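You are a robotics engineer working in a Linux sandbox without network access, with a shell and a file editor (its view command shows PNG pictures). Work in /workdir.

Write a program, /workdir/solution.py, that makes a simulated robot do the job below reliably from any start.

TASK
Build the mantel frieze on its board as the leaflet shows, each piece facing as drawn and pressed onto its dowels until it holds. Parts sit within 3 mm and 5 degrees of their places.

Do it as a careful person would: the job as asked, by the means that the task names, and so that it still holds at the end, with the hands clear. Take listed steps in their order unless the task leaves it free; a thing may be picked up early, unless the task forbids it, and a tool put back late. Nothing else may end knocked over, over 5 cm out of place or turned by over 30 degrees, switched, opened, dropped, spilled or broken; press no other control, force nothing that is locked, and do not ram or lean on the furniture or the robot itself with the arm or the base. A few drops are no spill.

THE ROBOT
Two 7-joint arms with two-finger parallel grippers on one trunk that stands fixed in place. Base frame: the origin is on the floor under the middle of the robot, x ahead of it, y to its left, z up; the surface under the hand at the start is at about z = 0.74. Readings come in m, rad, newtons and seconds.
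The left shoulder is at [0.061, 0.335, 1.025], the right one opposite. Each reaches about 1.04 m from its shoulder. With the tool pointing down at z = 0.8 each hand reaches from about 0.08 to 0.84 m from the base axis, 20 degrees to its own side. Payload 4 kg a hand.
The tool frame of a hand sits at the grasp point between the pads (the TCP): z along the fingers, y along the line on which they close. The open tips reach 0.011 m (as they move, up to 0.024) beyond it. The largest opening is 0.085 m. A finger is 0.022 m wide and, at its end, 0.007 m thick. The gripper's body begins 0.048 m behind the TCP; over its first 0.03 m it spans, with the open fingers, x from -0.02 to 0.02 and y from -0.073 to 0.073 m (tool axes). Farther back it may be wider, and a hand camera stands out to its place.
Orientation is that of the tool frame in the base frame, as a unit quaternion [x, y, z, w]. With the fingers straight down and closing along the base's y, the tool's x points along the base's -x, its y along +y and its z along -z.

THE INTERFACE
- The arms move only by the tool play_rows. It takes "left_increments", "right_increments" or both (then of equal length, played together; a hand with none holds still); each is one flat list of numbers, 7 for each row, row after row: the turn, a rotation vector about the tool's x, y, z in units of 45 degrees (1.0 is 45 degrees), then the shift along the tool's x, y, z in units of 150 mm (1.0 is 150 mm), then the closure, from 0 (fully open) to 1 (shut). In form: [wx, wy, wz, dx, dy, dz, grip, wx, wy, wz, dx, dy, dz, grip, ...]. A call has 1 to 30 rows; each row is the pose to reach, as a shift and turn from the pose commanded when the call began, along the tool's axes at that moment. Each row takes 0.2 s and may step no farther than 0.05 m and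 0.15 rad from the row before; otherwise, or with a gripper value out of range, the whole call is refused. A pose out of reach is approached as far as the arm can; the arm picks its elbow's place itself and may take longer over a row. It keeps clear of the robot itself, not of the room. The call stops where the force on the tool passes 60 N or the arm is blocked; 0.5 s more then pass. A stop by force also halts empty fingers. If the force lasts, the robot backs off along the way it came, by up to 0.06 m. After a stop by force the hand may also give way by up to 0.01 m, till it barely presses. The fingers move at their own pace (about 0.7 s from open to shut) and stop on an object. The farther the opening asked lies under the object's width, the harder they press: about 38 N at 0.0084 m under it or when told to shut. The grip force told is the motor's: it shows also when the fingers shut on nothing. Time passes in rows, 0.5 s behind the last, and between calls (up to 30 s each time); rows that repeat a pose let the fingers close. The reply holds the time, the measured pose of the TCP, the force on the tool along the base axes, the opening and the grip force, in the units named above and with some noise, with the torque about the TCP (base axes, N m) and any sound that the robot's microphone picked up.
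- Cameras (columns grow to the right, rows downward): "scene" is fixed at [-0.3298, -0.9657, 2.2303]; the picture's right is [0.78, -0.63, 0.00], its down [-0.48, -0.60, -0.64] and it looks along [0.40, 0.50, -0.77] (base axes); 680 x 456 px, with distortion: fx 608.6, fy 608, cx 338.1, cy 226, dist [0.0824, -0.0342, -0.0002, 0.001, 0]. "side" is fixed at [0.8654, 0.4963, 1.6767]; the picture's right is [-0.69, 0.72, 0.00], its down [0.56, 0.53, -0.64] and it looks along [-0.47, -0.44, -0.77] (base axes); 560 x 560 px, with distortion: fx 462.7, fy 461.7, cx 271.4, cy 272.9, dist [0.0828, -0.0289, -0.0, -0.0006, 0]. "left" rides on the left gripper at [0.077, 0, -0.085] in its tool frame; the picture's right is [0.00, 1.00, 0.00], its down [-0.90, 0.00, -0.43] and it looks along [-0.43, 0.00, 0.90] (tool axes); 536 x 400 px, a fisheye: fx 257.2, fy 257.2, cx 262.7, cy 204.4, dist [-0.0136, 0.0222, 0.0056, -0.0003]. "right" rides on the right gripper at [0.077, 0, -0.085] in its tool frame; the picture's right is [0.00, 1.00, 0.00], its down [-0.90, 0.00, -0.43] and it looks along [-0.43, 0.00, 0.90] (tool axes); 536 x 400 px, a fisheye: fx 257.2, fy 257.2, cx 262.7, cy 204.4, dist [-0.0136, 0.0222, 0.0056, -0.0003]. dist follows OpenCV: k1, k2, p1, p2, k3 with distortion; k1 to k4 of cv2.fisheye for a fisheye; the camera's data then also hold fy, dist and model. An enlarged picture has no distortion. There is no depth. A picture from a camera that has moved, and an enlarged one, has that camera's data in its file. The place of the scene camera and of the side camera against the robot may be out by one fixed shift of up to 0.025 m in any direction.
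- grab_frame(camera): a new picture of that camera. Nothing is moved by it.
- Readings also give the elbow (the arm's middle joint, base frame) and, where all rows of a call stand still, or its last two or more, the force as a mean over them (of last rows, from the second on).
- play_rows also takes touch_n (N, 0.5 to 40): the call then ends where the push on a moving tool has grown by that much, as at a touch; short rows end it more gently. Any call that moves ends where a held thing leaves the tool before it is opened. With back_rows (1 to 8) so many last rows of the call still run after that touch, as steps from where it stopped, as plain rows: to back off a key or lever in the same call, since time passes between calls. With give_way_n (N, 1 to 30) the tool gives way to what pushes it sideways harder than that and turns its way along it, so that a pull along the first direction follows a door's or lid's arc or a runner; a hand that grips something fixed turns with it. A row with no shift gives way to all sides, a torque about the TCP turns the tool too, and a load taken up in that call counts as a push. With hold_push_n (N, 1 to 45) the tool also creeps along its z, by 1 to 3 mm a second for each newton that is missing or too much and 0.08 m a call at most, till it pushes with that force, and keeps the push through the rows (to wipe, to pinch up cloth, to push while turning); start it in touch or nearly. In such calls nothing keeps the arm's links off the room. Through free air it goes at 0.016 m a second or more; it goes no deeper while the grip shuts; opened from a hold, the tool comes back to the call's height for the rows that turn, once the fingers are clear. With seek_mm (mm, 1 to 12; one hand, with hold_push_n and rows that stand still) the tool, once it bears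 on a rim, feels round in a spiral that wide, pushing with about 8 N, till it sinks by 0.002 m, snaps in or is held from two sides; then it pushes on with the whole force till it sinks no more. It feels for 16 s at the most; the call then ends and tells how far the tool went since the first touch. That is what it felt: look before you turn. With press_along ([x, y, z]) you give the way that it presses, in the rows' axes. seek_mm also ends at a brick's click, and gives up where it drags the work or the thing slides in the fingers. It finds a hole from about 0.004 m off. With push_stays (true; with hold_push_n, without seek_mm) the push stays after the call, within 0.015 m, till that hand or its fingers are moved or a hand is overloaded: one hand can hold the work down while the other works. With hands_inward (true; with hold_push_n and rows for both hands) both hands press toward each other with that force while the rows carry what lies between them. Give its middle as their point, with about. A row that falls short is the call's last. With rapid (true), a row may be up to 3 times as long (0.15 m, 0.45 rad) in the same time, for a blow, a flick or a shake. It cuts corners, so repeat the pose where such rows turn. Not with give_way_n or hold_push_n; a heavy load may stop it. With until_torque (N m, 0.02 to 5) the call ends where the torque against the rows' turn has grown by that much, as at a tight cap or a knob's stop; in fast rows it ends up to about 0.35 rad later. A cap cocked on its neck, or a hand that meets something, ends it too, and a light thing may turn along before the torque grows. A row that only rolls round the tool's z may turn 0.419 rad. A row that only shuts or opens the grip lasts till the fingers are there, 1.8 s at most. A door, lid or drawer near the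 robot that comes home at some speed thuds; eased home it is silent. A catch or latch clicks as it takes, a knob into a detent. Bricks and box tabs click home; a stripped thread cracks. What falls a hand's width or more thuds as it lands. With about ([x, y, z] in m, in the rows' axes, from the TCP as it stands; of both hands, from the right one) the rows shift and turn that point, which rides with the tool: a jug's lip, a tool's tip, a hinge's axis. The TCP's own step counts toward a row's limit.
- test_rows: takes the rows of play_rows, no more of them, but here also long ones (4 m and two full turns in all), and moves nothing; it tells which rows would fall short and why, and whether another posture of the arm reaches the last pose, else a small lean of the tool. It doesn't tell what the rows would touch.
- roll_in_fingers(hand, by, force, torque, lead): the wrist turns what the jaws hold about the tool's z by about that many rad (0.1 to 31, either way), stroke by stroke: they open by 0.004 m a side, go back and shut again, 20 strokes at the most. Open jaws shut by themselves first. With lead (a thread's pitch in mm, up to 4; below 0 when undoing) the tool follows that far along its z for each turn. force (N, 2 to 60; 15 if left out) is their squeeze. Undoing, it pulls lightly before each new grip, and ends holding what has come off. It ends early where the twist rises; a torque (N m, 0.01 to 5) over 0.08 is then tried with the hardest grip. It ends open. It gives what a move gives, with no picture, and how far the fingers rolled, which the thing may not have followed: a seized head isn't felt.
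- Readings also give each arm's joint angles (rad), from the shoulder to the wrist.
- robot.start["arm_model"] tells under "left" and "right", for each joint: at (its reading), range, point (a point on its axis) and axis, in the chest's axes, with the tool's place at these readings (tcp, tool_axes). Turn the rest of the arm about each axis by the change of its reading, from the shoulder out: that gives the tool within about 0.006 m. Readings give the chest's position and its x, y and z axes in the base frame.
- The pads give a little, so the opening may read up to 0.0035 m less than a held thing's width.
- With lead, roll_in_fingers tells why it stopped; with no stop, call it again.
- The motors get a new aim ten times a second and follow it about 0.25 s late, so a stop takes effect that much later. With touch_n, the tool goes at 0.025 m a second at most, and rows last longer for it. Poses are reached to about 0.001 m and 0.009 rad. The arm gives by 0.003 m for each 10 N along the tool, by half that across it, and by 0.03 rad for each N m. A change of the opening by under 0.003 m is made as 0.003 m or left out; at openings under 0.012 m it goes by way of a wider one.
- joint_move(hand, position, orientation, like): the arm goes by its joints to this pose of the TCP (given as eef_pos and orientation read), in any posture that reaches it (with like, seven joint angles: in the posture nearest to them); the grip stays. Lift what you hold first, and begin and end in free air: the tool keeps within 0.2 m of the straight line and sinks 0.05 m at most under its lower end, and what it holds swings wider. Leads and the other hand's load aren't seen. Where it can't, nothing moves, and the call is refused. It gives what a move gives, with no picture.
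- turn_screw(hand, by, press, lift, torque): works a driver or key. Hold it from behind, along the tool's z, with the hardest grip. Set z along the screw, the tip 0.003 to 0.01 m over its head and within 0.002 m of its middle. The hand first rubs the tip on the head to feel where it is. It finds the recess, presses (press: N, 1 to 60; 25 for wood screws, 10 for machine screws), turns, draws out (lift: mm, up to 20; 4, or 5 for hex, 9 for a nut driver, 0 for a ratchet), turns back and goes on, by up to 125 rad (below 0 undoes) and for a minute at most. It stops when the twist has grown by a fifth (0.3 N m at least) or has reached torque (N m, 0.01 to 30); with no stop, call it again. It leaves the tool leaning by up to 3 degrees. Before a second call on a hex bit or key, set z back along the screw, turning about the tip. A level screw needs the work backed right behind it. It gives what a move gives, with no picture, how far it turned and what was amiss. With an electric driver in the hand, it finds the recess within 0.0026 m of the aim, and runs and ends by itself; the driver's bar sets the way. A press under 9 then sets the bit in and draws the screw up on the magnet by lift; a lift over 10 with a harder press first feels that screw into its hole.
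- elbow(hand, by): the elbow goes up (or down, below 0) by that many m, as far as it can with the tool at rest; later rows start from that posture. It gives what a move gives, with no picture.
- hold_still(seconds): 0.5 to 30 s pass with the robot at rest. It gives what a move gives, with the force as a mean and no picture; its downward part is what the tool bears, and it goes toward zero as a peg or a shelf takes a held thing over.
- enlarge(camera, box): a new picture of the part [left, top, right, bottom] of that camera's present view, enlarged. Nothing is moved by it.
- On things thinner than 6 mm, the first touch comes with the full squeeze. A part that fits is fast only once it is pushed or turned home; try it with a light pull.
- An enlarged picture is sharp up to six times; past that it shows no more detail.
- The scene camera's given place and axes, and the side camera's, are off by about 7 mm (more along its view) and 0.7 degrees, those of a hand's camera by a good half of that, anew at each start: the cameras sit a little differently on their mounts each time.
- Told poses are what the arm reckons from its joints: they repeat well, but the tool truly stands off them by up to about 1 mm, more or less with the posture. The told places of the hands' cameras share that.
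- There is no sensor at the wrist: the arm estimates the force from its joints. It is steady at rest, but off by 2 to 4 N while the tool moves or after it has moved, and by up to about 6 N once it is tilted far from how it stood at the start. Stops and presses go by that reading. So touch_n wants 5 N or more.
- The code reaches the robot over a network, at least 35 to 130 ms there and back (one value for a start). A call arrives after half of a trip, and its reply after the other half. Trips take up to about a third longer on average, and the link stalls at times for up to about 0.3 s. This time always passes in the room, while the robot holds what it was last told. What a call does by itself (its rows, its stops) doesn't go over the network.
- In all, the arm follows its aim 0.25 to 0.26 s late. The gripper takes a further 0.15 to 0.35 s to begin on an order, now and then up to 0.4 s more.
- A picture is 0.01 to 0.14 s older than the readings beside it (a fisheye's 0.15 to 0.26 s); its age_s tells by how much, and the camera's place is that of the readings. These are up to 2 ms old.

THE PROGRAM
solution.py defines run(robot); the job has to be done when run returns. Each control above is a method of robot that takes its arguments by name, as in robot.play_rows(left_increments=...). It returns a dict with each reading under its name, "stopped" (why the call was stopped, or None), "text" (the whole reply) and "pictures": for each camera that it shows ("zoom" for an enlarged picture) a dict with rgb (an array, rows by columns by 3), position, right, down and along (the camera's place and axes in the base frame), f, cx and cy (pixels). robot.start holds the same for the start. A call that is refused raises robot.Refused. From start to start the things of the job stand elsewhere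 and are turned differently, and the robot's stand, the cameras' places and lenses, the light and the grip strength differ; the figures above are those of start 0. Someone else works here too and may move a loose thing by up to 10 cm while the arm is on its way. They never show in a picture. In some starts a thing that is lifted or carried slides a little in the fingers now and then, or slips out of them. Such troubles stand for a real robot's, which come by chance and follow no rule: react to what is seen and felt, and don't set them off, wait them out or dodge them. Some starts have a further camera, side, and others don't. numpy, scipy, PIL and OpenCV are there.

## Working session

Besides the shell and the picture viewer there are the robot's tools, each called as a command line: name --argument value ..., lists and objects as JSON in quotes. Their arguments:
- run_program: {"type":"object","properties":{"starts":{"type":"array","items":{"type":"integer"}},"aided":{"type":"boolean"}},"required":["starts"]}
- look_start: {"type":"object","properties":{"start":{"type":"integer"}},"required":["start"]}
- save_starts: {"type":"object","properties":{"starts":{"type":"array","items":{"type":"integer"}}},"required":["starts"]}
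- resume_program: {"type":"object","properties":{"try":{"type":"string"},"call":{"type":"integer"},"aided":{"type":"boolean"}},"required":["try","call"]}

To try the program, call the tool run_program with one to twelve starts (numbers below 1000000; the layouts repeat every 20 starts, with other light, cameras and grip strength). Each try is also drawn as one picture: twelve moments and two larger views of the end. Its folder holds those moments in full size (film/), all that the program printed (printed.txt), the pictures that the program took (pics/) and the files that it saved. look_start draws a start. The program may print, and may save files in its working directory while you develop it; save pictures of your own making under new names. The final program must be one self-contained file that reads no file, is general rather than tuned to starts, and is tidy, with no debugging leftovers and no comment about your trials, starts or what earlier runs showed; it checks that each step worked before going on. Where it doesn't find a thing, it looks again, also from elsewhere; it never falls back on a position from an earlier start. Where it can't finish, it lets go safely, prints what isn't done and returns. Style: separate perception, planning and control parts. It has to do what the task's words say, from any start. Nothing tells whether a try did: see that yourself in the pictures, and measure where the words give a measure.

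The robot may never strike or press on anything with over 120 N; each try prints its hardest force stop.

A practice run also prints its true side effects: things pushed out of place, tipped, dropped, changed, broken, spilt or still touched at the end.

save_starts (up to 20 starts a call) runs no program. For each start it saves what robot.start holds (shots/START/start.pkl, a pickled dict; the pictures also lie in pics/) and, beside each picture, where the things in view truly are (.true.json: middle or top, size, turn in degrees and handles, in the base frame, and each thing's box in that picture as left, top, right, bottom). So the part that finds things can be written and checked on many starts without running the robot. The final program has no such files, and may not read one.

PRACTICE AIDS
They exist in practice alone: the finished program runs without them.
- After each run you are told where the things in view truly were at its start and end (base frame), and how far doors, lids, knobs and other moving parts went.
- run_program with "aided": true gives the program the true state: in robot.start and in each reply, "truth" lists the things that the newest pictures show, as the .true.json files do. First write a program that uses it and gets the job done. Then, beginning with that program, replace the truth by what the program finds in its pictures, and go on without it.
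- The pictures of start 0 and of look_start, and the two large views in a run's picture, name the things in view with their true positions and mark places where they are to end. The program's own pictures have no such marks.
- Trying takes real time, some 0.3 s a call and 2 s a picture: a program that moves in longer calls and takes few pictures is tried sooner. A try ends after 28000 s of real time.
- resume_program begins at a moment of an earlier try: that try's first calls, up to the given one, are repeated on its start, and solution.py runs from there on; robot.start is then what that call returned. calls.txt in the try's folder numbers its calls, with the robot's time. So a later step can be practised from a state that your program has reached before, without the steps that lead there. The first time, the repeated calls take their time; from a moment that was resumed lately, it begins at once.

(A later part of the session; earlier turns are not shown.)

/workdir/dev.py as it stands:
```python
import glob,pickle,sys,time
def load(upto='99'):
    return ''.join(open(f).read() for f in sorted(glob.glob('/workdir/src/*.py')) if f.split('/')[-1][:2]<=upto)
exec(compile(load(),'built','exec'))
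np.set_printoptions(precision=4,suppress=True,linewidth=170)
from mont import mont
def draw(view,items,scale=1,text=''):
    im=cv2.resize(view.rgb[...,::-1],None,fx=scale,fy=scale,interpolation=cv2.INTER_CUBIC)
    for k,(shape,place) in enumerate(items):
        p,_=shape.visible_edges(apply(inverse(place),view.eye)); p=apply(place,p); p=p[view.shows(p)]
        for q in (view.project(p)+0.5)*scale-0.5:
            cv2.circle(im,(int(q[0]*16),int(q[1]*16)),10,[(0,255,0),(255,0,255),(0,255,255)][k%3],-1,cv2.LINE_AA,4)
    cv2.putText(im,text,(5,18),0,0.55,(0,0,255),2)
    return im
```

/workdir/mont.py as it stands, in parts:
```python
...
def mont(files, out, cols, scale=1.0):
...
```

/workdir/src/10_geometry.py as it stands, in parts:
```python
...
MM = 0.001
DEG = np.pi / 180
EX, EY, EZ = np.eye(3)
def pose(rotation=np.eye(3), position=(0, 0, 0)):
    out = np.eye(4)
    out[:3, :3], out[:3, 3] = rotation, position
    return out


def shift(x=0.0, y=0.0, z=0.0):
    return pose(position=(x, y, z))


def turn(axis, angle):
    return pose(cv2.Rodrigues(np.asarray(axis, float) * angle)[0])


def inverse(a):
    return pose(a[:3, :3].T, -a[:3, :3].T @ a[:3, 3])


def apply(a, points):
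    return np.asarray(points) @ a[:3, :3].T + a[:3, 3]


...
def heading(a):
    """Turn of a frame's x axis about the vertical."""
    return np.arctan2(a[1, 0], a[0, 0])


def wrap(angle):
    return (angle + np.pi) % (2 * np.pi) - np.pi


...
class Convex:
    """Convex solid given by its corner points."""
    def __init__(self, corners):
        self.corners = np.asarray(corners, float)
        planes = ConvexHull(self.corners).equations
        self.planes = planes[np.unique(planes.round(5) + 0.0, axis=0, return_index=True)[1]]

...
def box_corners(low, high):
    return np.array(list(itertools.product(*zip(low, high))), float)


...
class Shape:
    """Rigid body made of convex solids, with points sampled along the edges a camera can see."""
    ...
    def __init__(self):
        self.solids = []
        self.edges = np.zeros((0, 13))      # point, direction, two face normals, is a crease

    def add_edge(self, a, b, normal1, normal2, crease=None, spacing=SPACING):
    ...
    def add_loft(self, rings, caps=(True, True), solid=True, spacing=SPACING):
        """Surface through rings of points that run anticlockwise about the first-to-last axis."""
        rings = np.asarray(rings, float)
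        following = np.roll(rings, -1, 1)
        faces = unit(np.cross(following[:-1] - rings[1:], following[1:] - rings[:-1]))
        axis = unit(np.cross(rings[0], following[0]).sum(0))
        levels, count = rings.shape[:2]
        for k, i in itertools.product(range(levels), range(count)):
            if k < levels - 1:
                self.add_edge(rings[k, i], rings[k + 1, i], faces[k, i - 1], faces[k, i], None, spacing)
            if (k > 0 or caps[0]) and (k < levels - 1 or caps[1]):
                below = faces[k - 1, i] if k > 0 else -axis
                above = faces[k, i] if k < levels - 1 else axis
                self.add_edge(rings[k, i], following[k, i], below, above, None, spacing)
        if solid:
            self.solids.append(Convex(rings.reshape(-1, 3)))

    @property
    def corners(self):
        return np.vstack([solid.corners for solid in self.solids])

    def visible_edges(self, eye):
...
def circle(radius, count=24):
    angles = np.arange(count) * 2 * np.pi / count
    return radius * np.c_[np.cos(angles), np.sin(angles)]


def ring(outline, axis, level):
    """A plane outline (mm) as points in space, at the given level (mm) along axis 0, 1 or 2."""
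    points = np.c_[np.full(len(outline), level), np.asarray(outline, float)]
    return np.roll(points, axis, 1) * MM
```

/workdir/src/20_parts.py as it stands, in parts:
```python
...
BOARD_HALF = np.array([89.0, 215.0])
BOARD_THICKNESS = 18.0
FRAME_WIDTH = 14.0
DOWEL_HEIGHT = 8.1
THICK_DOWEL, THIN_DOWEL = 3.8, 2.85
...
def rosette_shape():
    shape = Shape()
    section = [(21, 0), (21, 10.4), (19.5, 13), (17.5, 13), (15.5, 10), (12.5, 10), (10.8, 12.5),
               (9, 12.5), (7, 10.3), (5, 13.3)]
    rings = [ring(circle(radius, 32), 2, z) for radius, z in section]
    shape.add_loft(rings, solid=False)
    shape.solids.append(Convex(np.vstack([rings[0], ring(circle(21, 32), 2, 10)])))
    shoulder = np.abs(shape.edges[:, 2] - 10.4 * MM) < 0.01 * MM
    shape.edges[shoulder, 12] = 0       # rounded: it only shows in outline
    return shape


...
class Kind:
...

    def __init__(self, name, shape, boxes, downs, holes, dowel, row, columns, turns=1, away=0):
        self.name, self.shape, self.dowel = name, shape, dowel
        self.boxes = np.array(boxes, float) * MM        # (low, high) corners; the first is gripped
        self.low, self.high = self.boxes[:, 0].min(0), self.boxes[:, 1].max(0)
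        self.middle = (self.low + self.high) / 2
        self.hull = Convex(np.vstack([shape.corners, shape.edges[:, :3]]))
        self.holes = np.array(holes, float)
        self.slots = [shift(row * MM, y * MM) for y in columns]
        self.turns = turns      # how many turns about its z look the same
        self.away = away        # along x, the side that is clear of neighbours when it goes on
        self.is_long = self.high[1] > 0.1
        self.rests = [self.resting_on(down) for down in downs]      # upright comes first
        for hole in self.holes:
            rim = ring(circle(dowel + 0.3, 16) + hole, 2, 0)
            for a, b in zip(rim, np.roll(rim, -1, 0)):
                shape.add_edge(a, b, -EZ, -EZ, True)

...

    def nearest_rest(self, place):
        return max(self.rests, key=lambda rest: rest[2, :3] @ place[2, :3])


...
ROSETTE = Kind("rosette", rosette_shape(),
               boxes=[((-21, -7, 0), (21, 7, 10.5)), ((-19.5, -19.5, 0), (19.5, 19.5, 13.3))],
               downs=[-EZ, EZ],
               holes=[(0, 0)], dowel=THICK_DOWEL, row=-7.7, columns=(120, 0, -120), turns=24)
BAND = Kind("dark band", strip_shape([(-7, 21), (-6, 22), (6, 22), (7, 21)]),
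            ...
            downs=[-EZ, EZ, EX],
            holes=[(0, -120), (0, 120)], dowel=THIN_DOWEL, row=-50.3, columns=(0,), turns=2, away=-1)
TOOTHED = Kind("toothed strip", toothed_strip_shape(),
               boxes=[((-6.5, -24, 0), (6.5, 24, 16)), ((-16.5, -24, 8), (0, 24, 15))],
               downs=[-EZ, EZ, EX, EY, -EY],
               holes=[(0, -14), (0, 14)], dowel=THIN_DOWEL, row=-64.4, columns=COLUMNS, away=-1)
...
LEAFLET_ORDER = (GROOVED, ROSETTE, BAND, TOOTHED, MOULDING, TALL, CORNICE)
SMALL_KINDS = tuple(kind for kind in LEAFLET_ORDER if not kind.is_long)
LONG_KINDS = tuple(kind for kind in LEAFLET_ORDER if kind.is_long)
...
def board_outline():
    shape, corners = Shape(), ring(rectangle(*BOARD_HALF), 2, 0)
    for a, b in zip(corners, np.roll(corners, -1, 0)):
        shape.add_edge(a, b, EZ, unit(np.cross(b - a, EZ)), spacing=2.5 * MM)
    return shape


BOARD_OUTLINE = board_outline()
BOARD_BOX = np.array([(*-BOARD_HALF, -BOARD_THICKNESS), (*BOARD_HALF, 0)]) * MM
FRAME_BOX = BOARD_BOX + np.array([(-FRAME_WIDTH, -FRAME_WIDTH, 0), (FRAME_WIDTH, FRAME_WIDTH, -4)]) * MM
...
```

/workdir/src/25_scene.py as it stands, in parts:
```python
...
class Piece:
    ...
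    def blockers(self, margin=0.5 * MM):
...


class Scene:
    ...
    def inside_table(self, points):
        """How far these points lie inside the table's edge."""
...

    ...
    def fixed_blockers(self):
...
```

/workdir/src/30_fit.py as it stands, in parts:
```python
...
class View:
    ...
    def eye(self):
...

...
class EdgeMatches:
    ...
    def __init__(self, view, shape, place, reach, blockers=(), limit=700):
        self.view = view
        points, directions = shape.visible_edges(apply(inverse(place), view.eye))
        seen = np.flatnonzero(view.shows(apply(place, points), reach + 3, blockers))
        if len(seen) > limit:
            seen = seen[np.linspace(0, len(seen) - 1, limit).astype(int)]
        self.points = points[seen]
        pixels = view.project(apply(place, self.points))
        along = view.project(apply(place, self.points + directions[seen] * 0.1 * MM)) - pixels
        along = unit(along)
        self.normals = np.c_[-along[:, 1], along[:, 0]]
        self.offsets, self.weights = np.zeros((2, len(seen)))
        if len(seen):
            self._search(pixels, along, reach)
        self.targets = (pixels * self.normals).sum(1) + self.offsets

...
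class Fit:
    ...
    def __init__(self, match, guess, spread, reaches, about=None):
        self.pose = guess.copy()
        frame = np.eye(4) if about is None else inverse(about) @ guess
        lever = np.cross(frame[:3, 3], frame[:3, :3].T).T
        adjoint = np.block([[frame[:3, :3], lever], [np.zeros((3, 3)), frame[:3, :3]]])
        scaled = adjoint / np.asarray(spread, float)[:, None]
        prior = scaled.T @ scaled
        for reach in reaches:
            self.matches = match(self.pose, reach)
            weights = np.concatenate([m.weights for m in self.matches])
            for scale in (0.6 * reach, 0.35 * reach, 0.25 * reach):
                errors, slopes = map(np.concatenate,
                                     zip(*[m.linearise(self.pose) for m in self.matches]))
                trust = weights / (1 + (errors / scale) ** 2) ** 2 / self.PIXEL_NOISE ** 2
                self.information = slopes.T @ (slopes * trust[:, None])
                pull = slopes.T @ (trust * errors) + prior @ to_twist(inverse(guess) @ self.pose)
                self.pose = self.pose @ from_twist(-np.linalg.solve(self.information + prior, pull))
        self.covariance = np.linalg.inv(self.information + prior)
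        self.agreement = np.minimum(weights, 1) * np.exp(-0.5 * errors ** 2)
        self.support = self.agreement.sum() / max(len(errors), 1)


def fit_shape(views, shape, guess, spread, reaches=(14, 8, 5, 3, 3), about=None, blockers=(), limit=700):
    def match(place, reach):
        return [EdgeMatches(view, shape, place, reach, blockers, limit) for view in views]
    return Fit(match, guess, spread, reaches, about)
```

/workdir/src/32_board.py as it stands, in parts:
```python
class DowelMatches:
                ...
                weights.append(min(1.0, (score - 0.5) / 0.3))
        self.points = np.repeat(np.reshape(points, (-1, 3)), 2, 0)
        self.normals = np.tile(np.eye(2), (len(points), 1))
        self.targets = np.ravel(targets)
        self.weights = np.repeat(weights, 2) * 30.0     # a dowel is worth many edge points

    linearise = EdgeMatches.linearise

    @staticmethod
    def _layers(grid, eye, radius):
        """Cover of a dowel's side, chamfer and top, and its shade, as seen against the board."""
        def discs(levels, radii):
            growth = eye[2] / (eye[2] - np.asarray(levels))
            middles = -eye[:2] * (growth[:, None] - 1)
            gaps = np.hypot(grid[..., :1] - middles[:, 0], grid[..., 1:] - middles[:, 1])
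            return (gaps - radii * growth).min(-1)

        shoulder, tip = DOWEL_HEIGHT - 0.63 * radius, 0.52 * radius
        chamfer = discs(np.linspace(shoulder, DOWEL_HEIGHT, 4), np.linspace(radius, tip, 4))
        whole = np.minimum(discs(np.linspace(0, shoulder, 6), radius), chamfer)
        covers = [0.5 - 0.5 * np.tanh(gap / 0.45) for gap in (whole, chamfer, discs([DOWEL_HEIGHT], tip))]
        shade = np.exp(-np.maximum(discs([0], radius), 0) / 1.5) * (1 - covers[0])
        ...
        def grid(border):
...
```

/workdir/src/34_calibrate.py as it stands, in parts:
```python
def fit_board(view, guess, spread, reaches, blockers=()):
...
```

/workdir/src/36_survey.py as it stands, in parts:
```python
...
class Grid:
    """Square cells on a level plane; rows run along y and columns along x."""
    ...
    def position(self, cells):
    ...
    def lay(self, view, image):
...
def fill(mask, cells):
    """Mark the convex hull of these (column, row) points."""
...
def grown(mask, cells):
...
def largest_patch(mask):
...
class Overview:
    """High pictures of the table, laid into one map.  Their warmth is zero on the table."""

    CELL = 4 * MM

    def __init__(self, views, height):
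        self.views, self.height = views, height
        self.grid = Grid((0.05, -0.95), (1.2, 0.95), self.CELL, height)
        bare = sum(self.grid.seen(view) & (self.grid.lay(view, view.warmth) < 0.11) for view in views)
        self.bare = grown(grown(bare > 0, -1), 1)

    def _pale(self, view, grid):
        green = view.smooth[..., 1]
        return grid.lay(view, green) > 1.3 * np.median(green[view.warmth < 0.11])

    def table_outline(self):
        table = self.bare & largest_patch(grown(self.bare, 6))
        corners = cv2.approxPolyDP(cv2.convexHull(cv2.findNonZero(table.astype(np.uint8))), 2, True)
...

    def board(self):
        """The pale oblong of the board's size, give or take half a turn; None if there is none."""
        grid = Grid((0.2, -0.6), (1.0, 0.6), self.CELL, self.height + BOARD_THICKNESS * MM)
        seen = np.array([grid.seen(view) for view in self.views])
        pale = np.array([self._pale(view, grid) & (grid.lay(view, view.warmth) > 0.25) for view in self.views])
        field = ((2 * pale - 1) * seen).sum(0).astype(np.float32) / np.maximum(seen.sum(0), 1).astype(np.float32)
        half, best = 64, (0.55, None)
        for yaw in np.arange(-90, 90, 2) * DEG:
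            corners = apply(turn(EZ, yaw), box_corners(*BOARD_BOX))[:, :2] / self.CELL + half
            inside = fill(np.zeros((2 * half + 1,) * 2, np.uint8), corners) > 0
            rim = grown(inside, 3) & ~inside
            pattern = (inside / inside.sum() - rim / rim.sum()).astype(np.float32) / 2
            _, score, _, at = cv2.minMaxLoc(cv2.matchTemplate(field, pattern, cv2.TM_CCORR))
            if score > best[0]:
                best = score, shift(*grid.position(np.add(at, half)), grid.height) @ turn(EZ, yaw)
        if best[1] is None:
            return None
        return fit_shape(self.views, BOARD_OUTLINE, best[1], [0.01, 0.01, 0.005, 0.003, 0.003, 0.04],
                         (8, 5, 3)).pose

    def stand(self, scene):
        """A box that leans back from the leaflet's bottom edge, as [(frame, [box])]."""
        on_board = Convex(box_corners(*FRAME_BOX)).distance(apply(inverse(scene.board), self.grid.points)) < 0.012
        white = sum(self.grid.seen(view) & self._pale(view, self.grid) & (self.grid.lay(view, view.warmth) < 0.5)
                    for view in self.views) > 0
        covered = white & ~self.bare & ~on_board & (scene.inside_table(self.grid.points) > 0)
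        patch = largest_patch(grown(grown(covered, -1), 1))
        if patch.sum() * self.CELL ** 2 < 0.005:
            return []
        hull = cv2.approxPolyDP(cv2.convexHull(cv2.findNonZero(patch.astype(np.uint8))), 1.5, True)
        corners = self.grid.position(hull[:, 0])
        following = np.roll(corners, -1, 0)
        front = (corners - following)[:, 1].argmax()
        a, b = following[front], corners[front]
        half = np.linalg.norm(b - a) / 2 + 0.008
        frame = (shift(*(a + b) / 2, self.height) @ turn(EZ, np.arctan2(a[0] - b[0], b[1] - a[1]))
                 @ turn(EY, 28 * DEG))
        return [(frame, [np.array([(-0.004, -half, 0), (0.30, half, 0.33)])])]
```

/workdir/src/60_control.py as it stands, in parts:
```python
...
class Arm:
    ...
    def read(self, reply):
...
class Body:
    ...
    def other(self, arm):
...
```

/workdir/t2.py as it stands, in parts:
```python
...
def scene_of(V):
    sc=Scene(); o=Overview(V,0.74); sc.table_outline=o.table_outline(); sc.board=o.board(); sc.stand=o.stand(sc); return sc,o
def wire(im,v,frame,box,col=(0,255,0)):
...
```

View /workdir/v/a.png

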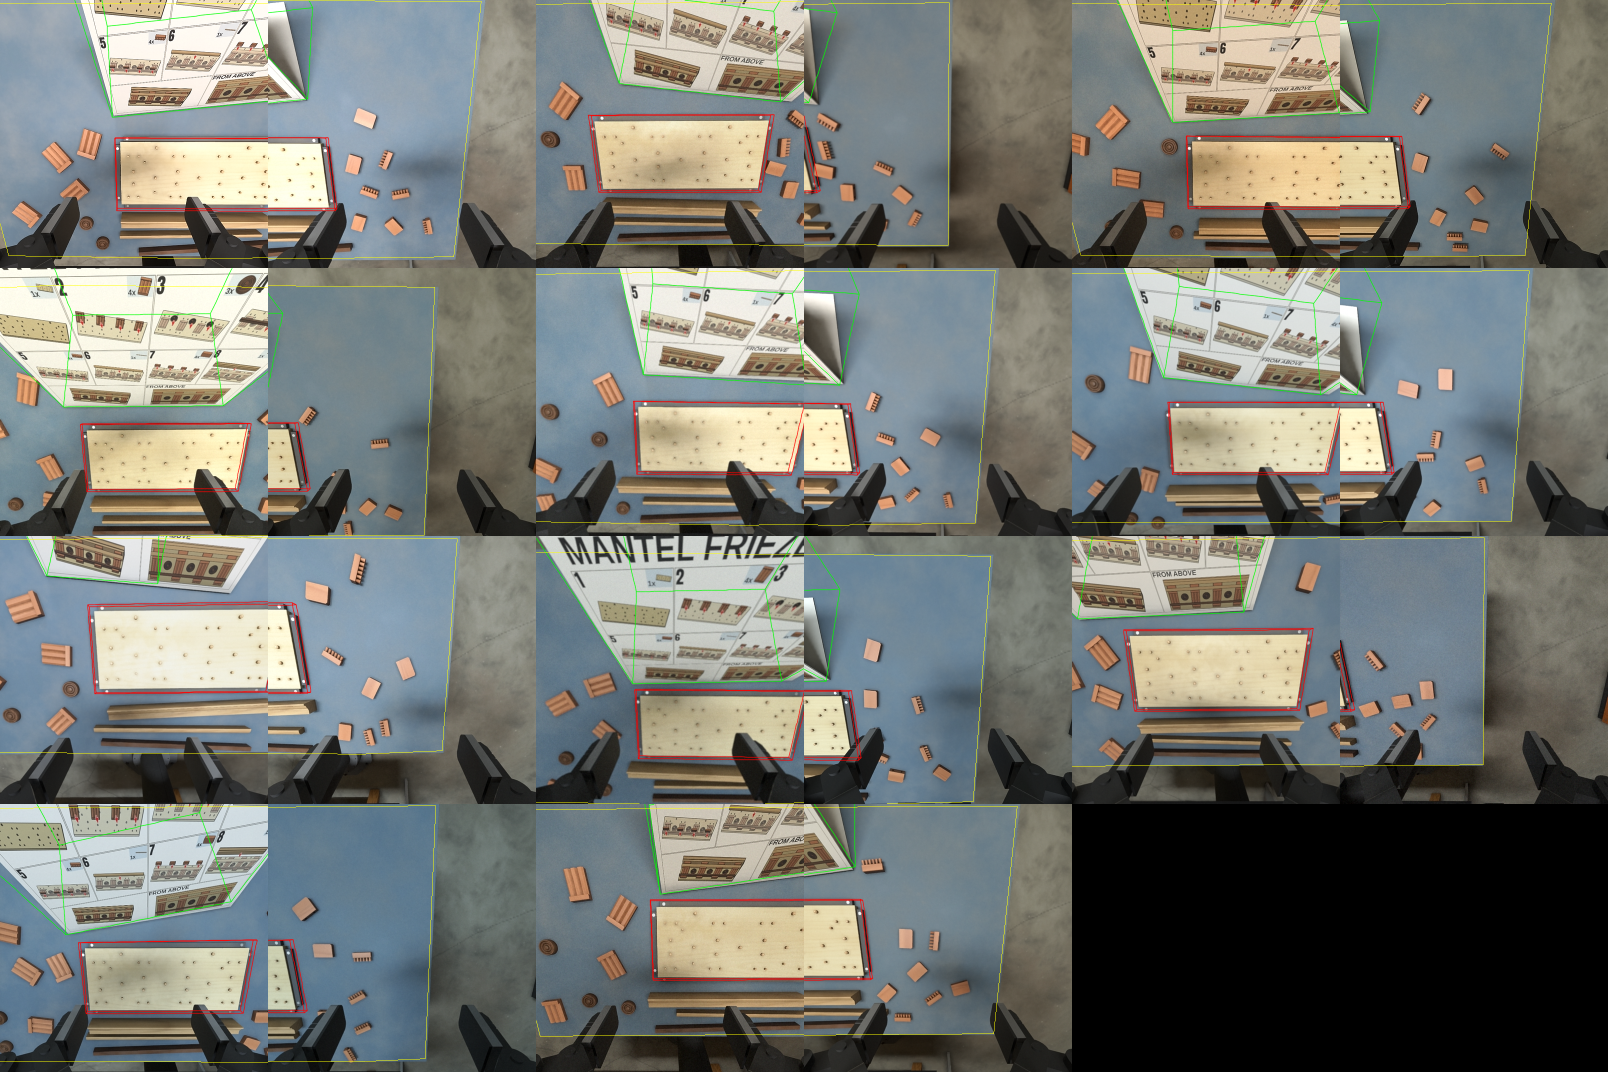

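```bash
cd /workdir && python3 - <<'EOF'
s=open('src/36_survey.py').read()
a=s.index("        white = sum("); b=s.index("        patch = largest_patch(grown(grown(covered")
s=s[:a]+'''        warmth = np.max([self.grid.seen(view) * self.grid.lay(view, view.warmth) for view in self.views], 0)
        covered = (warmth > 0) & (warmth < 0.5) & ~self.bare & ~on_board & (scene.inside_table(self.grid.points) > 0.01)
'''+s[b:]
s=s.replace('''    def _pale(self, view, grid):
        green = view.smooth[..., 1]
        return grid.lay(view, green) > 1.3 * np.median(green[view.warmth < 0.11])
''','''    @staticmethod
    def _pale(view, grid):
        green = view.smooth[..., 1]
        return ((grid.lay(view, green) > 1.3 * np.median(green[view.warmth < 0.11]))
                & (grid.lay(view, view.warmth) > 0.25))
''').replace("[self._pale(view, grid) & (grid.lay(view, view.warmth) > 0.25) for view in self.views]","[self._pale(view, grid) for view in self.views]")
open('src/36_survey.py','w').write(s)
EOF
cat > src/38_pieces.py <<'EOF'
# ======================================================================================
# Perception, part 4: loose pieces
# ======================================================================================

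class WoodMap:
    """Where pictures show wood on the table: +1 in all of them, -1 not in one of them, 0 unseen."""

    CELL = 1.5 * MM

    def __init__(self, views, scene, low, high):
        self.views, self.scene = views, scene
        self.grid = Grid(low, high, self.CELL, scene.table_height + 3 * MM)
        on_table = scene.inside_table(self.grid.points) > 0.008
        self.seen = np.array([self.grid.seen(view, scene.fixed_blockers()) & on_table for view in views])
        wood = np.array([self.grid.lay(view, view.warmth) > 0.36 for view in views])
        self.field = np.where((self.seen & ~wood).any(0), -1, self.seen.any(0)).astype(np.float32)
        self.field[(self.field > 0) & ~grown(grown(self.field > 0, -1), 1)] = 0

    def views_of(self, point):
        column, row = np.clip(np.round((point[:2] - self.grid.low) / self.CELL).astype(int), 0,
                              np.subtract(self.grid.shape[::-1], 1))
        views = [view for view, seen in zip(self.views, self.seen) if seen[row, column]] or self.views
        return sorted(views, key=lambda view: np.linalg.norm(view.eye[:2] - point[:2]))

    def outline(self, kind, place, views, origin=None, shape=None):
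        """The cells that the piece covers in all of these views."""
        origin = self.grid.low if origin is None else origin
        solids = [kind.hull] if kind is not TOOTHED else kind.shape.solids
        common = np.ones(shape or self.grid.shape, bool)
        for view in views:
            mask = np.zeros(common.shape, np.uint8)
            for solid in solids:
                rays = apply(place, solid.corners) - view.eye
                points = view.eye + rays * (self.grid.height - view.eye[2]) / rays[:, 2:]
                fill(mask, (points[:, :2] - origin) / self.CELL)
            common &= mask > 0
        return common

    def compare(self, piece):
        """How much of the piece's outline is in view, how much of that is wood, and of its rim."""
        inside = self.outline(piece.kind, piece.pose, self.views_of(piece.middle))
        rim = grown(inside, 4) & ~grown(inside, 1)
        whole = piece.kind.cover(piece.pose) / self.CELL ** 2
        seen = (self.field[inside] != 0).sum()
        return (seen / max(inside.sum(), whole), (self.field[inside] > 0).sum() / max(seen, 1),
                (self.field[rim] > 0).sum() / max(rim.sum(), 1))

    def explain(self, piece):
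        mask = grown(self.outline(piece.kind, piece.pose, self.views_of(piece.middle)), 2)
        self.field[mask & (self.field > 0)] = 0

    def guesses(self, blob):
        """Kinds and poses whose outlines suit this patch of wood, with their merits."""
        cells = np.argwhere(blob)[:, ::-1]
        middle = cells.mean(0).round().astype(int)
        spread, axes = np.linalg.eigh(np.cov(cells.T))
        length, direction = np.sqrt(12 * spread[1]) * self.CELL, np.arctan2(*axes[::-1, 1])
        centre = np.r_[self.grid.position(middle), self.scene.table_height]
        views = self.views_of(centre)[:3]
        found = []
        for kind in LONG_KINDS if length > 0.16 else SMALL_KINDS:
            half = int((np.linalg.norm(kind.high - kind.low) / 2 + 0.025) / self.CELL)
            slack = np.minimum((cells.max(0) - cells.min(0)) // 2 + 2, 60 if kind.is_long else 30)
            patch = cv2.getRectSubPix(np.pad(self.field, 1), tuple(map(int, 2 * (half + slack) + 1)), tuple(middle + 1.0))
            yaws = (direction - np.pi / 2 + np.add.outer([0, np.pi], np.arange(-3, 4) * 0.6 * DEG).ravel()
                    if kind.is_long else np.arange(0, 360 / min(kind.turns, 24) if kind is ROSETTE else 360, 12) * DEG)
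            for rest in kind.rests:
                scored = []
                for yaw in yaws:
                    place = shift(*centre) @ turn(EZ, yaw) @ rest
                    inside = self.outline(kind, place, views, centre[:2] - half * self.CELL, (2 * half + 1,) * 2)
                    pattern = (1.6 * inside - 0.6 * grown(inside, 3)).astype(np.float32)
                    _, merit, _, at = cv2.minMaxLoc(cv2.matchTemplate(patch, pattern, cv2.TM_CCORR))
                    scored.append((merit, yaw, shift(*(at - slack) * self.CELL) @ place))
                while scored:
                    merit, yaw, place = max(scored, key=lambda entry: entry[0])
                    found.append((merit, kind, place))
                    scored = [entry for entry in scored if abs(wrap(entry[1] - yaw)) > 50 * DEG]
        return sorted(found, key=lambda entry: -entry[0]), views

    def identify(self, blob, blockers):
        """The piece that explains a patch of wood best, or None."""
        guesses, views = self.guesses(blob)
        best = None
        for merit, kind, place in guesses[:16]:
            if merit < 0.6 * guesses[0][0]:
                break
            fit = fit_on_table(views, kind, place, blockers)
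            piece = Piece(kind, fit.pose)
            seen, wood, rim = self.compare(piece)
            piece.score = fit.support * wood * (1 - rim) * (merit / guesses[0][0])
            piece.seen = seen
            if best is None or piece.score > best.score:
                best = piece
        return best

    def pieces(self):
        """Every piece that the map shows, apart from those already explained."""
        found = []
        while True:
            blob = largest_patch(self.field > 0)
            if blob.sum() * self.CELL ** 2 < 350 * MM ** 2:
                return found
            piece = self.identify(blob, [b for other in found for b in other.blockers()])
            left = (self.field > 0).sum()
            if piece and piece.score > 0.15 and piece.seen > 0.6:
                found.append(piece)
                self.explain(piece)
            if left - (self.field > 0).sum() < 30:
                self.field[blob] = 0


def fit_on_table(views, kind, guess, blockers=(), error=4 * MM):
    """Fit a piece that rests on the table."""
    middle = apply(guess, kind.middle)
    scale = min(np.linalg.norm(view.eye - middle) / view.f for view in views)
    reach = int(np.clip(1.3 * error / scale, 4, 26))
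    spread = [error, error, 0.7 * MM, 0.004, 0.004, error / kind.high[1]]
    reaches = [r for r in (reach, 2 * reach // 3, reach // 3) if r > 3] + [3, 3]
    return fit_shape(views, kind.shape, guess, spread, reaches, shift(*middle), blockers, 500)


EOF
python3 - <<'EOF'
s=open('/workdir/src/20_parts.py').read()
s=s.replace('''    def nearest_rest(''','''    def cover(self, place):
        """About the area of table that it covers in this pose."""
        return 0.8 * ConvexHull(apply(place, self.hull.corners)[:, :2]).volume

    def nearest_rest(''').replace("Convex(np.vstack([shape.corners, shape.edges[:, :3]]))","Convex(shape.corners)")
s=s.replace("shape.solids.append(Convex(np.vstack([rings[0], ring(circle(21, 32), 2, 10)])))","shape.solids.append(Convex(np.vstack([rings[0], ring(circle(21, 32), 2, 10)])))")
s=s.replace("self.hull = Convex(shape.corners)","self.hull = Convex(np.vstack(shape.corners))")
s=s.replace("self.hull = Convex(np.vstack(shape.corners))","self.hull = Convex(shape.corners)")
open('/workdir/src/20_parts.py','w').write(s)
s=open('/workdir/src/10_geometry.py').read()
s=s.replace('''        self.corners = np.asarray(corners, float)
        planes = ConvexHull(self.corners).equations
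''','''        hull = ConvexHull(corners)
        self.corners, planes = hull.points[hull.vertices], hull.equations
''')
s=s.replace('''        self.solids = []
        self.edges''','''        self.solids = []
        self.corners = np.zeros((0, 3))
        self.edges''').replace('''        if solid:
            self.solids.append(Convex(rings.reshape(-1, 3)))

    @property
    def corners(self):
        return np.vstack([solid.corners for solid in self.solids])
''','''        self.corners = np.vstack([self.corners, *rings])
        if solid:
            self.solids.append(Convex(np.vstack(rings)))
''')
open('/workdir/src/10_geometry.py','w').write(s)
EOF
cat > t3.py <<'EOF'
from t2 import *
import json
def recal(V,sc):
    # stand-in for the calibration: turn each camera so that the board fits
    for part in (V[:4],V[4:]):
        vs=part[2:]; fits=[fit_board(v,sc.board,[.005,.005,.005,.01,.01,.02],(6,4,3)) for v in vs]
        m=inverse(vs[0].tool)@vs[0].camera
        d=np.mean([apply(inverse(v.camera),f.pose[:3,3])-apply(inverse(v.camera),np.r_[sc.board[:2,3],.758]) for v,f in zip(vs,fits)],0)
        for v in part: v.camera=v.camera@shift(*-d)
    sc.board=shift(*sc.board[:2,3],.758)@turn(EZ,heading(sc.board))
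if __name__=='__main__':
  ims=[]
  for s in eval(sys.argv[1]):
    V=views_of(s); sc,o=scene_of(V); recal(V,sc); sc.stand=Overview(V,.74).stand(sc); t=time.time()
    m=WoodMap(V,sc,sc.table_outline.min(0),sc.table_outline.max(0)); f0=m.field.copy(); P=m.pieces()
    T=json.load(open(glob.glob(f'shots/{s}/pics/*scene.true.json')[0])); T=T if isinstance(T,list) else list(T.values())[0]
    print(s,round(time.time()-t,1),len(P),[sum(p.kind is k for p in P) for k in LEAFLET_ORDER],[(f[:2,3],b[0][1,1].round(3)) for f,b in sc.stand])
    out=[]
    for p in P:
        q=min(T,key=lambda q:np.linalg.norm(np.array(q['middle'][:2])-p.middle[:2])); d=np.linalg.norm(np.array(q['middle'][:2])-p.middle[:2])
        ri=[i for i,r in enumerate(p.kind.rests) if r is p.kind.nearest_rest(p.pose)][0]
        e=wrap(np.arctan2(p.pose[1,1],p.pose[0,1])-[v for k,v in q.items() if 'turn' in k][0]*DEG-np.pi)/DEG
        out.append(f"{p.kind.name[:4]}{ri} {p.score:.2f}"+(f" {q['name'][:4]} {d*1000:.0f} {e:.0f}" if d<.02 else f" ?{heading(p.pose)/DEG:.0f}"))
    print('  ',' | '.join(out))
    ims.append(np.dstack([(f0+1)*100]*2+[(m.field+1)*100]).astype(np.uint8).transpose(1,0,2)[::-1,::-1].copy())
  mont([cv2.resize(i,(800,450)) for i in ims[:4]],'v/a.png',2,1)
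EOF
ls shots/0 shots/0/pics; head -c 400 shots/0/pics/*scene.true.json; python3 t3.py "[0,1,6,3]"
```

```text
shots/0:
pics
start.pkl

shots/0/pics:
000_left.json
000_left.png
000_left.true.json
000_right.json
000_right.png
000_right.true.json
000_scene.json
000_scene.png
000_scene.true.json
000_side.json
000_side.png
000_side.true.json
{"time_s": 0.0, "things": [{"name": "grooved block", "centre": [0.431, 0.452, 0.748], "size": [0.048, 0.07, 0.017], "yaw": 136.0, "tilt": 0, "foot_top_z": [0.74, 0.757], "box": [245, 137, 263, 155]}, {"name": "grooved block", "centre": [0.504, 0.3, 0.748], "size": [0.048, 0.07, 0.017], "yaw": -140.0, "tilt": 0, "foot_top_z": [0.74, 0.757], "box": [284, 154, 308, 168]}, {"name": "grooved block", "c0 16.3 22 [5, 3, 2, 5, 0, 6, 1] [(array([ 0.738, -0.108]), np.float64(0.131))]Traceback (most recent call last):
  File "/workdir/t3.py", line 20, in <module>
    q=min(T,key=lambda q:np.linalg.norm(np.array(q['middle'][:2])-p.middle[:2])); d=np.linalg.norm(np.array(q['middle'][:2])-p.middle[:2])
TypeError: 'float' object is not iterable
```

```bash
cd /workdir && sed -i "s/T=T if isinstance(T,list) else list(T.values())\[0\]/T=T['things']/; s/q\['middle'\]/q['centre']/g; s/\[v for k,v in q.items() if 'turn' in k\]\[0\]/q['yaw']/" t3.py && python3 t3.py "[0,1,6,3]"
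```

```text
0 17.3 22 [5, 3, 2, 5, 0, 6, 1] [(array([ 0.738, -0.108]), np.float64(0.131))]
   corn0 0.61 ?-0 | dark1 0.71 roun 4 -0 | dark1 0.56 dark 4 -180 | tall1 0.37 ?-1 | groo0 0.41 groo 5 0 | groo0 0.51 groo 6 1 | groo1 0.36 groo 7 -179 | groo1 0.37 groo 4 -2 | groo1 0.42 ?-95 | tall1 0.40 ?-166 | tall1 0.74 tall 5 1 | tall1 0.75 tall 6 180 | tall1 0.70 ?-18 | tall1 0.73 tall 6 180 | toot0 0.75 toot 6 -1 | rose0 0.32 roun 7 6 | rose1 0.34 roun 7 -26 | rose1 0.36 roun 5 -97 | toot2 0.31 ?109 | toot0 0.64 toot 6 -1 | toot0 0.61 toot 6 -0 | toot0 0.63 toot 5 0
1 14.8 22 [7, 3, 2, 4, 0, 5, 1] [(array([0.776, 0.136]), np.float64(0.118))]
   corn0 0.65 ?-2 | groo0 0.31 ?84 | dark1 0.63 roun 6 -0 | dark1 0.75 dark 3 -179 | groo0 0.30 ?-95 | groo1 0.54 groo 2 1 | groo0 0.72 groo 4 1 | groo0 0.76 groo 3 0 | groo0 0.62 groo 4 -0 | groo2 0.31 ?-106 | tall1 0.69 tall 3 -180 | tall1 0.60 ?97 | tall1 0.68 tall 4 -180 | tall1 0.57 tall 4 -0 | rose1 0.54 roun 2 -91 | tall1 0.35 ?155 | rose1 0.50 roun 2 -90 | rose1 0.62 roun 3 46 | toot0 0.63 toot 4 0 | toot0 0.59 toot 4 -0 | toot0 0.56 toot 5 0 | toot0 0.49 toot 4 -1
6 13.1 20 [6, 3, 1, 4, 1, 4, 1] [(array([0.864, 0.194]), np.float64(0.124))]
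   corn0 0.65 ?2 | groo0 0.17 ?-96 | roun0 0.34 roun 7 0 | groo1 0.27 ?86 | groo1 0.69 groo 5 -179 | dark1 0.30 dark 5 -180 | groo0 0.67 groo 5 0 | groo0 0.71 groo 6 0 | groo1 0.75 groo 6 -180 | tall1 0.95 ?126 | tall1 0.73 tall 7 -180 | tall1 0.66 tall 7 180 | tall1 0.57 tall 7 179 | rose1 0.60 roun 5 151 | rose1 0.57 roun 5 31 | rose1 0.51 roun 6 -79 | toot0 0.69 toot 7 -0 | toot0 0.58 toot 6 -0 | toot0 0.55 toot 7 0 | toot0 0.48 toot 6 0
3 12.1 18 [4, 3, 2, 4, 0, 4, 1] [(array([0.682, 0.056]), np.float64(0.168))]
   corn0 0.57 ?0 | dark0 0.59 roun 10 0 | dark1 0.52 dark 10 1 | groo0 0.61 groo 5 1 | groo0 0.60 groo 7 1 | groo1 0.53 groo 8 -179 | groo0 0.42 groo 8 1 | tall1 0.81 ?160 | tall1 0.77 tall 5 -180 | tall1 0.76 tall 6 180 | tall1 0.71 tall 6 -180 | rose1 0.50 roun 9 -53 | rose1 0.57 roun 9 104 | rose1 0.58 roun 7 138 | toot0 0.67 toot 5 0 | toot0 0.64 toot 6 -0 | toot0 0.54 toot 6 -0 | toot0 0.45 toot 6 -0
```

View /workdir/v/a.png

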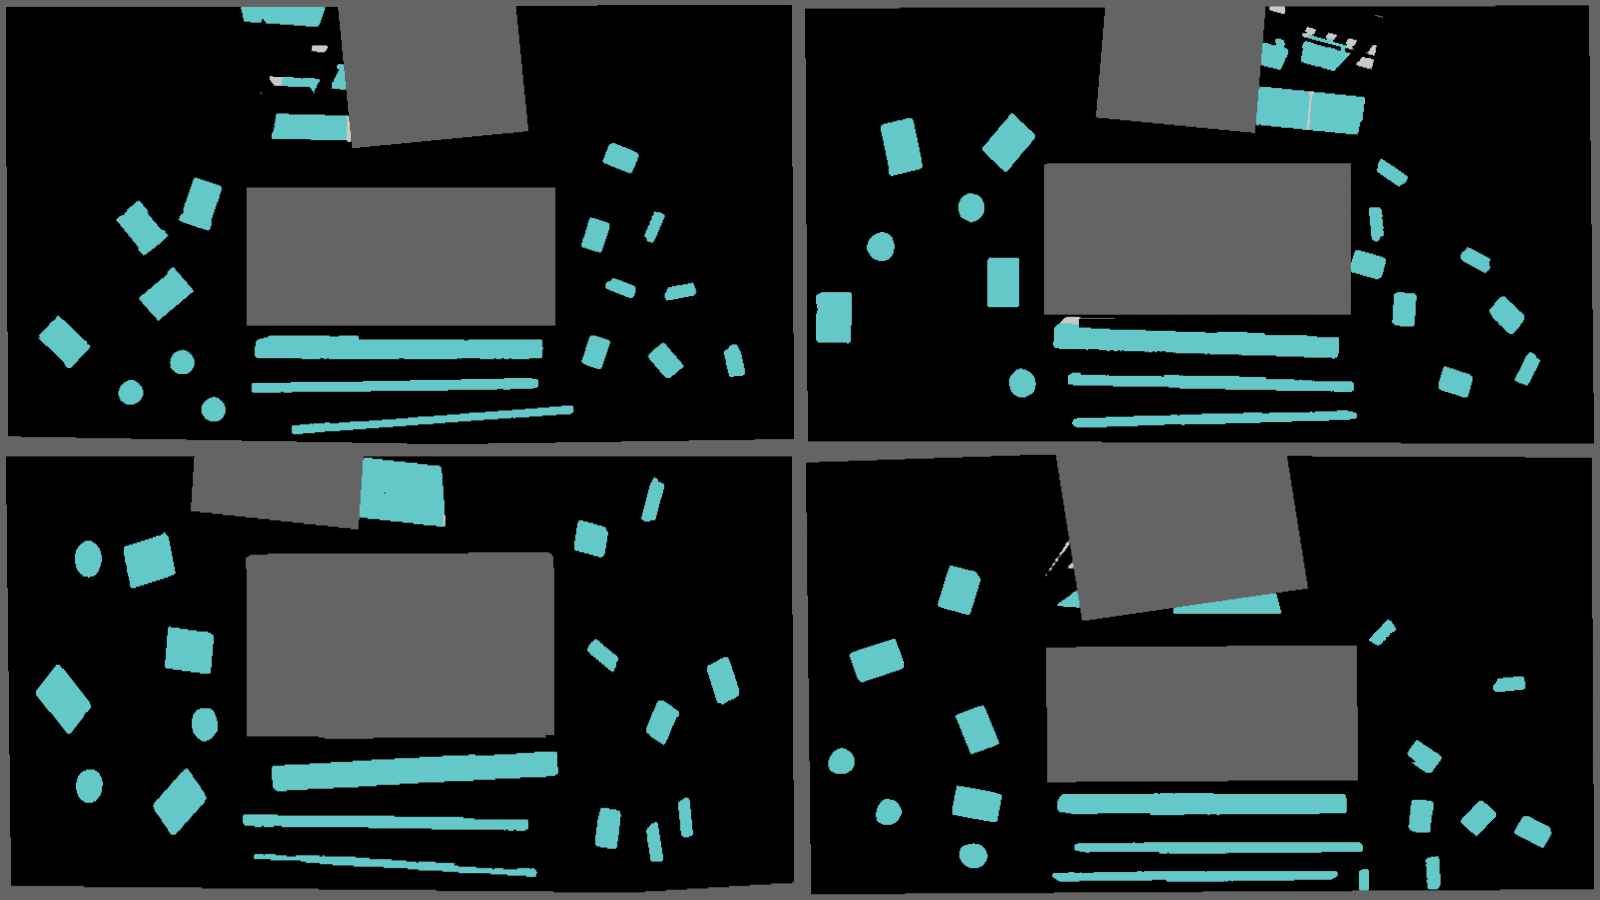

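```bash
cd /workdir && python3 - <<'EOF'
s=open('src/36_survey.py').read()
a=s.index("    def board(self):")
s=s[:a]+'''    def _oblong(self, field, inner, outer, yaws):
        """Level pose at which a box covers the field's +1 and the rest of an outer box its -1."""
        half, best = 66, (0.5, None)
        field = np.pad(field.astype(np.float32), half)
        for yaw in yaws * DEG:
            inside, around = (fill(np.zeros((2 * half + 1,) * 2, np.uint8),
                                   apply(turn(EZ, yaw), box_corners(*box))[:, :2] / self.CELL + half)
                              for box in (inner, outer))
            rim = around > inside
            pattern = (inside / inside.sum() - rim / rim.sum()).astype(np.float32) / 2
            _, score, _, at = cv2.minMaxLoc(cv2.matchTemplate(field, pattern, cv2.TM_CCORR))
            if score > best[0]:
                best = score, shift(*self.grid.position(at), self.height) @ turn(EZ, yaw)
        return best[1]

    def board(self):
        """The pale oblong of the board's size, give or take half a turn; None if there is none."""
        top = Grid(*self.EXTENT, self.CELL, self.height + BOARD_THICKNESS * MM)
        seen = np.array([top.seen(view) for view in self.views])
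        pale = np.array([self._pale(view, top) for view in self.views])
        field = ((2 * pale - 1) * seen).sum(0) / np.maximum(seen.sum(0), 1)
        guess = self._oblong(field, BOARD_BOX, FRAME_BOX, np.arange(-90, 90, 2))
        if guess is None:
            return None
        return fit_shape(self.views, BOARD_OUTLINE, shift(z=BOARD_THICKNESS * MM) @ guess,
                         [0.01, 0.01, 0.005, 0.003, 0.003, 0.04], (8, 5, 3)).pose

    def stand(self, board):
        """A box that leans back from the leaflet's bottom edge, as [(frame, [box])]."""
        behind = self.grid.points[..., 0] > board[0, 3] + BOARD_HALF[0] * MM
        field = np.where(self.bare | ~behind, -1, sum(self.grid.seen(view) for view in self.views) > 0)
        half = LEAFLET_WIDTH / 2
        edge = self._oblong(field, ((0, -half, 0), (0.06, half, 0)),
                            ((-0.012, -half - 0.012, 0), (0.06, half + 0.012, 0)), np.arange(-30, 31))
        box = np.array([(-0.008, -half - 0.012, 0), (0.30, half + 0.012, 0.33)])
        return [] if edge is None else [(edge @ turn(EY, 28 * DEG), [box])]


'''
s=s.replace('''    CELL = 4 * MM

    def __init__(self, views, height):
        self.views, self.height = views, height
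        self.grid = Grid((0.05, -0.95), (1.2, 0.95), self.CELL, height)
''','''    CELL = 4 * MM
    EXTENT = (0.1, -0.9), (1.15, 0.9)

    def __init__(self, views, height):
        self.views, self.height = views, height
        self.grid = Grid(*self.EXTENT, self.CELL, height)
''')
open('src/36_survey.py','w').write(s)
s=open('src/20_parts.py').read()
s=s.replace("FRAME_WIDTH = 14.0\n","FRAME_WIDTH = 14.0\n").replace("BOARD_OUTLINE = board_outline()\n","LEAFLET_WIDTH = 0.40\nBOARD_OUTLINE = board_outline()\n")
s=s.replace("columns, turns=1, away=0):\n        self.name, self.shape, self.dowel = name, shape, dowel","columns, turns=1, away=0,\n                 is_dark=False):\n        self.name, self.shape, self.dowel, self.is_dark = name, shape, dowel, is_dark")
s=s.replace("columns=(120, 0, -120), turns=24)","columns=(120, 0, -120), turns=24,\n               is_dark=True)").replace("turns=2, away=-1)","turns=2, away=-1,\n            is_dark=True)")
open('src/20_parts.py','w').write(s)
s=open('src/30_fit.py').read()
s=s.replace('''        if len(seen) > limit:
''','''        self.length = len(seen) * Shape.SPACING
        if len(seen) > limit:
''')
s=s.replace('''        self.support = self.agreement.sum() / max(len(errors), 1)
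''','''        self.support = self.agreement.sum() / max(len(errors), 1)

    @property
    def evidence(self):
        """Length of the edges that were found, less a share of all that should have shown."""
        return (self.support - 0.18) * np.mean([m.length for m in self.matches])
''')
open('src/30_fit.py','w').write(s)
s=open('src/38_pieces.py').read()
s=s.replace('''        found = []
        for kind in LONG_KINDS if length > 0.16 else SMALL_KINDS:
''','''        red = self.grid.lay(views[0], views[0].smooth[..., 0])
        around = grown(blob, 10) & (self.field < 0)
        shade = np.percentile(red[blob], 65) / np.median(red[around]) if around.any() else 1.5
        found = []
        for kind in LONG_KINDS if length > 0.16 else SMALL_KINDS:
            if shade > 1.7 if kind.is_dark else shade < 1.2:
                continue
''')
s=s.replace("piece.score = fit.support * wood * (1 - rim) * (merit / guesses[0][0])","piece.score = fit.evidence * (wood * (1 - rim) * merit / guesses[0][0]) ** 2; piece.shade=self.shade; piece.support=fit.support; self.log.append((piece.score,kind.name[:4]+str([i for i,r in enumerate(kind.rests) if r is kind.nearest_rest(place)][0])))")
s=s.replace("        found = []\n        for kind in LONG","        self.shade=shade; self.log=[]\n        found = []\n        for kind in LONG")
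s=s.replace("        return best\n","        if best: best.log=sorted(self.log)[::-1]\n        return best\n")
s=s.replace("piece.score > 0.15 and","piece.score > 0.02 and")
open('src/38_pieces.py','w').write(s)
EOF
sed -i 's/o.stand(sc)/o.stand(sc.board)/' t2.py; sed -i 's/stand(sc);/stand(sc.board);/' t3.py
python3 - <<'EOF'
s=open('/workdir/t3.py').read()
s=s.replace('''out.append(f"{p.kind.name[:4]}{ri} {p.score:.2f}"+''','''out.append(f"{p.kind.name[:4]}{ri} {p.score:.2f} s{p.shade:.1f} ({p.log[1][1] if len(p.log)>1 else ''} {p.log[min(1,len(p.log)-1)][0]/p.score:.2f})"+''')
open('/workdir/t3.py','w').write(s)
EOF
python3 t3.py "[0,1,6,3]"
```

```text
0 10.4 18 [4, 3, 2, 4, 0, 4, 1] [(array([ 0.728, -0.008]), np.float64(0.212))]
   corn0 1.15 s1.7 (corn0 0.44) ?-0 | dark0 0.87 s1.7 (dark0 0.92) roun 4 180 | dark0 0.49 s1.2 (dark0 0.99) dark 5 -180 | groo0 0.24 s1.5 (groo0 0.64) groo 5 0 | groo0 0.31 s1.7 (groo0 0.73) groo 6 1 | groo0 0.21 s1.7 (groo0 0.69) groo 7 -1 | groo0 0.15 s1.5 (groo0 0.84) groo 7 1 | tall1 0.14 s1.7 (tall1 0.90) tall 6 -180 | tall1 0.14 s1.8 (tall1 0.90) tall 6 180 | tall1 0.13 s1.7 (tall1 0.99) ?-88 | tall1 0.14 s1.8 (tall1 0.62) tall 6 180 | toot0 0.28 s1.7 (toot1 0.68) toot 6 -1 | rose0 0.10 s1.0 (rose1 0.33) roun 7 7 | rose0 0.10 s1.0 (rose1 0.30) roun 7 -16 | rose0 0.10 s1.0 (rose1 0.38) roun 3 -83 | toot0 0.21 s1.8 (toot2 0.78) toot 6 -1 | toot0 0.19 s1.8 (toot2 0.64) toot 6 -0 | toot0 0.19 s1.8 (toot2 0.57) toot 5 0
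1 10.7 18 [4, 3, 2, 4, 0, 4, 1] [(array([0.768, 0.052]), np.float64(0.212))]
   corn0 1.20 s1.7 (corn0 0.58) ?-2 | dark0 0.58 s1.7 (dark0 1.00) roun 6 180 | dark0 0.75 s1.2 (dark0 1.00) dark 3 1 | groo0 0.34 s1.8 (groo0 0.86) groo 4 0 | groo0 0.54 s1.7 (groo0 0.72) groo 4 1 | groo0 0.56 s1.6 (groo0 0.72) groo 3 0 | groo0 0.40 s1.8 (groo0 0.76) groo 4 -0 | tall1 0.15 s1.8 (tall1 0.96) tall 3 -180 | tall1 0.10 s1.7 (tall1 0.99) ?97 | tall1 0.12 s1.8 (tall1 0.87) tall 4 -1 | tall1 0.15 s1.8 (tall1 0.89) tall 4 -180 | rose0 0.24 s1.0 (rose1 0.28) roun 2 -98 | rose0 0.22 s1.1 (rose1 0.32) roun 2 -76 | rose0 0.24 s1.0 (rose1 0.34) roun 3 34 | toot0 0.20 s1.7 (toot1 0.47) toot 4 0 | toot0 0.19 s1.5 (toot1 0.41) toot 4 -0 | toot0 0.17 s1.8 (toot2 0.56) toot 4 1 | toot2 0.12 s1.8 (toot0 0.92) toot 5 -179
6 10.0 18 [4, 3, 2, 4, 0, 4, 1] [(array([0.86 , 0.128]), np.float64(0.212))]
   corn0 1.36 s1.4 (corn0 0.54) ?2 | dark0 0.25 s1.4 (dark0 1.00) roun 7 -180 | groo0 0.46 s1.7 (groo0 0.73) groo 6 1 | dark0 0.14 s1.2 (dark0 1.00) dark 5 0 | groo0 0.47 s1.7 (groo0 0.69) groo 5 0 | groo0 0.51 s1.7 (groo0 0.68) groo 6 1 | groo0 0.49 s1.7 (groo0 0.65) groo 6 0 | tall1 0.12 s1.8 (tall1 0.96) ?156 | tall1 0.15 s1.9 (tall1 0.96) tall 7 -180 | tall1 0.12 s1.8 (tall1 0.96) tall 7 180 | tall1 0.12 s1.8 (tall1 0.94) tall 7 180 | rose0 0.28 s0.9 (rose1 0.26) roun 6 169 | rose0 0.19 s0.9 (rose1 0.39) roun 5 30 | rose0 0.16 s1.0 (rose1 0.33) roun 5 -68 | toot0 0.23 s1.6 (toot2 0.33) toot 7 -0 | toot0 0.18 s1.8 (toot2 0.64) toot 6 -0 | toot0 0.17 s1.8 (toot2 0.69) toot 7 0 | toot0 0.13 s1.7 (toot2 0.70) toot 7 0
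3 9.9 18 [4, 3, 1, 4, 1, 4, 1] [(array([0.66 , 0.116]), np.float64(0.212))]
   corn0 1.04 s1.7 (corn0 0.83) ?-0 | roun0 0.39 s1.8 (roun0 0.22) roun 9 0 | dark0 0.51 s1.1 (dark0 1.00) dark 7 0 | groo0 0.47 s1.7 (groo0 0.71) groo 6 1 | groo0 0.43 s1.7 (groo0 0.72) groo 5 1 | groo0 0.25 s1.8 (groo0 0.74) groo 7 4 | groo0 0.22 s1.8 (groo0 0.71) groo 7 1 | tall1 0.17 s1.8 (tall1 0.91) ?160 | tall1 0.14 s1.8 (tall1 1.00) tall 5 -180 | tall1 0.16 s1.9 (tall1 0.93) tall 6 180 | tall1 0.15 s1.8 (tall1 0.85) tall 6 -180 | rose0 0.21 s1.1 (rose1 0.28) roun 9 -54 | rose0 0.20 s0.9 (rose1 0.35) roun 9 95 | rose0 0.21 s1.0 (rose1 0.34) roun 9 151 | toot0 0.21 s1.4 (toot2 0.59) toot 6 1 | toot0 0.22 s1.8 (toot2 0.44) toot 6 -0 | toot0 0.13 s1.9 (toot2 0.56) toot 6 -0 | toot0 0.10 s1.6 (toot2 0.69) toot 6 -0
```

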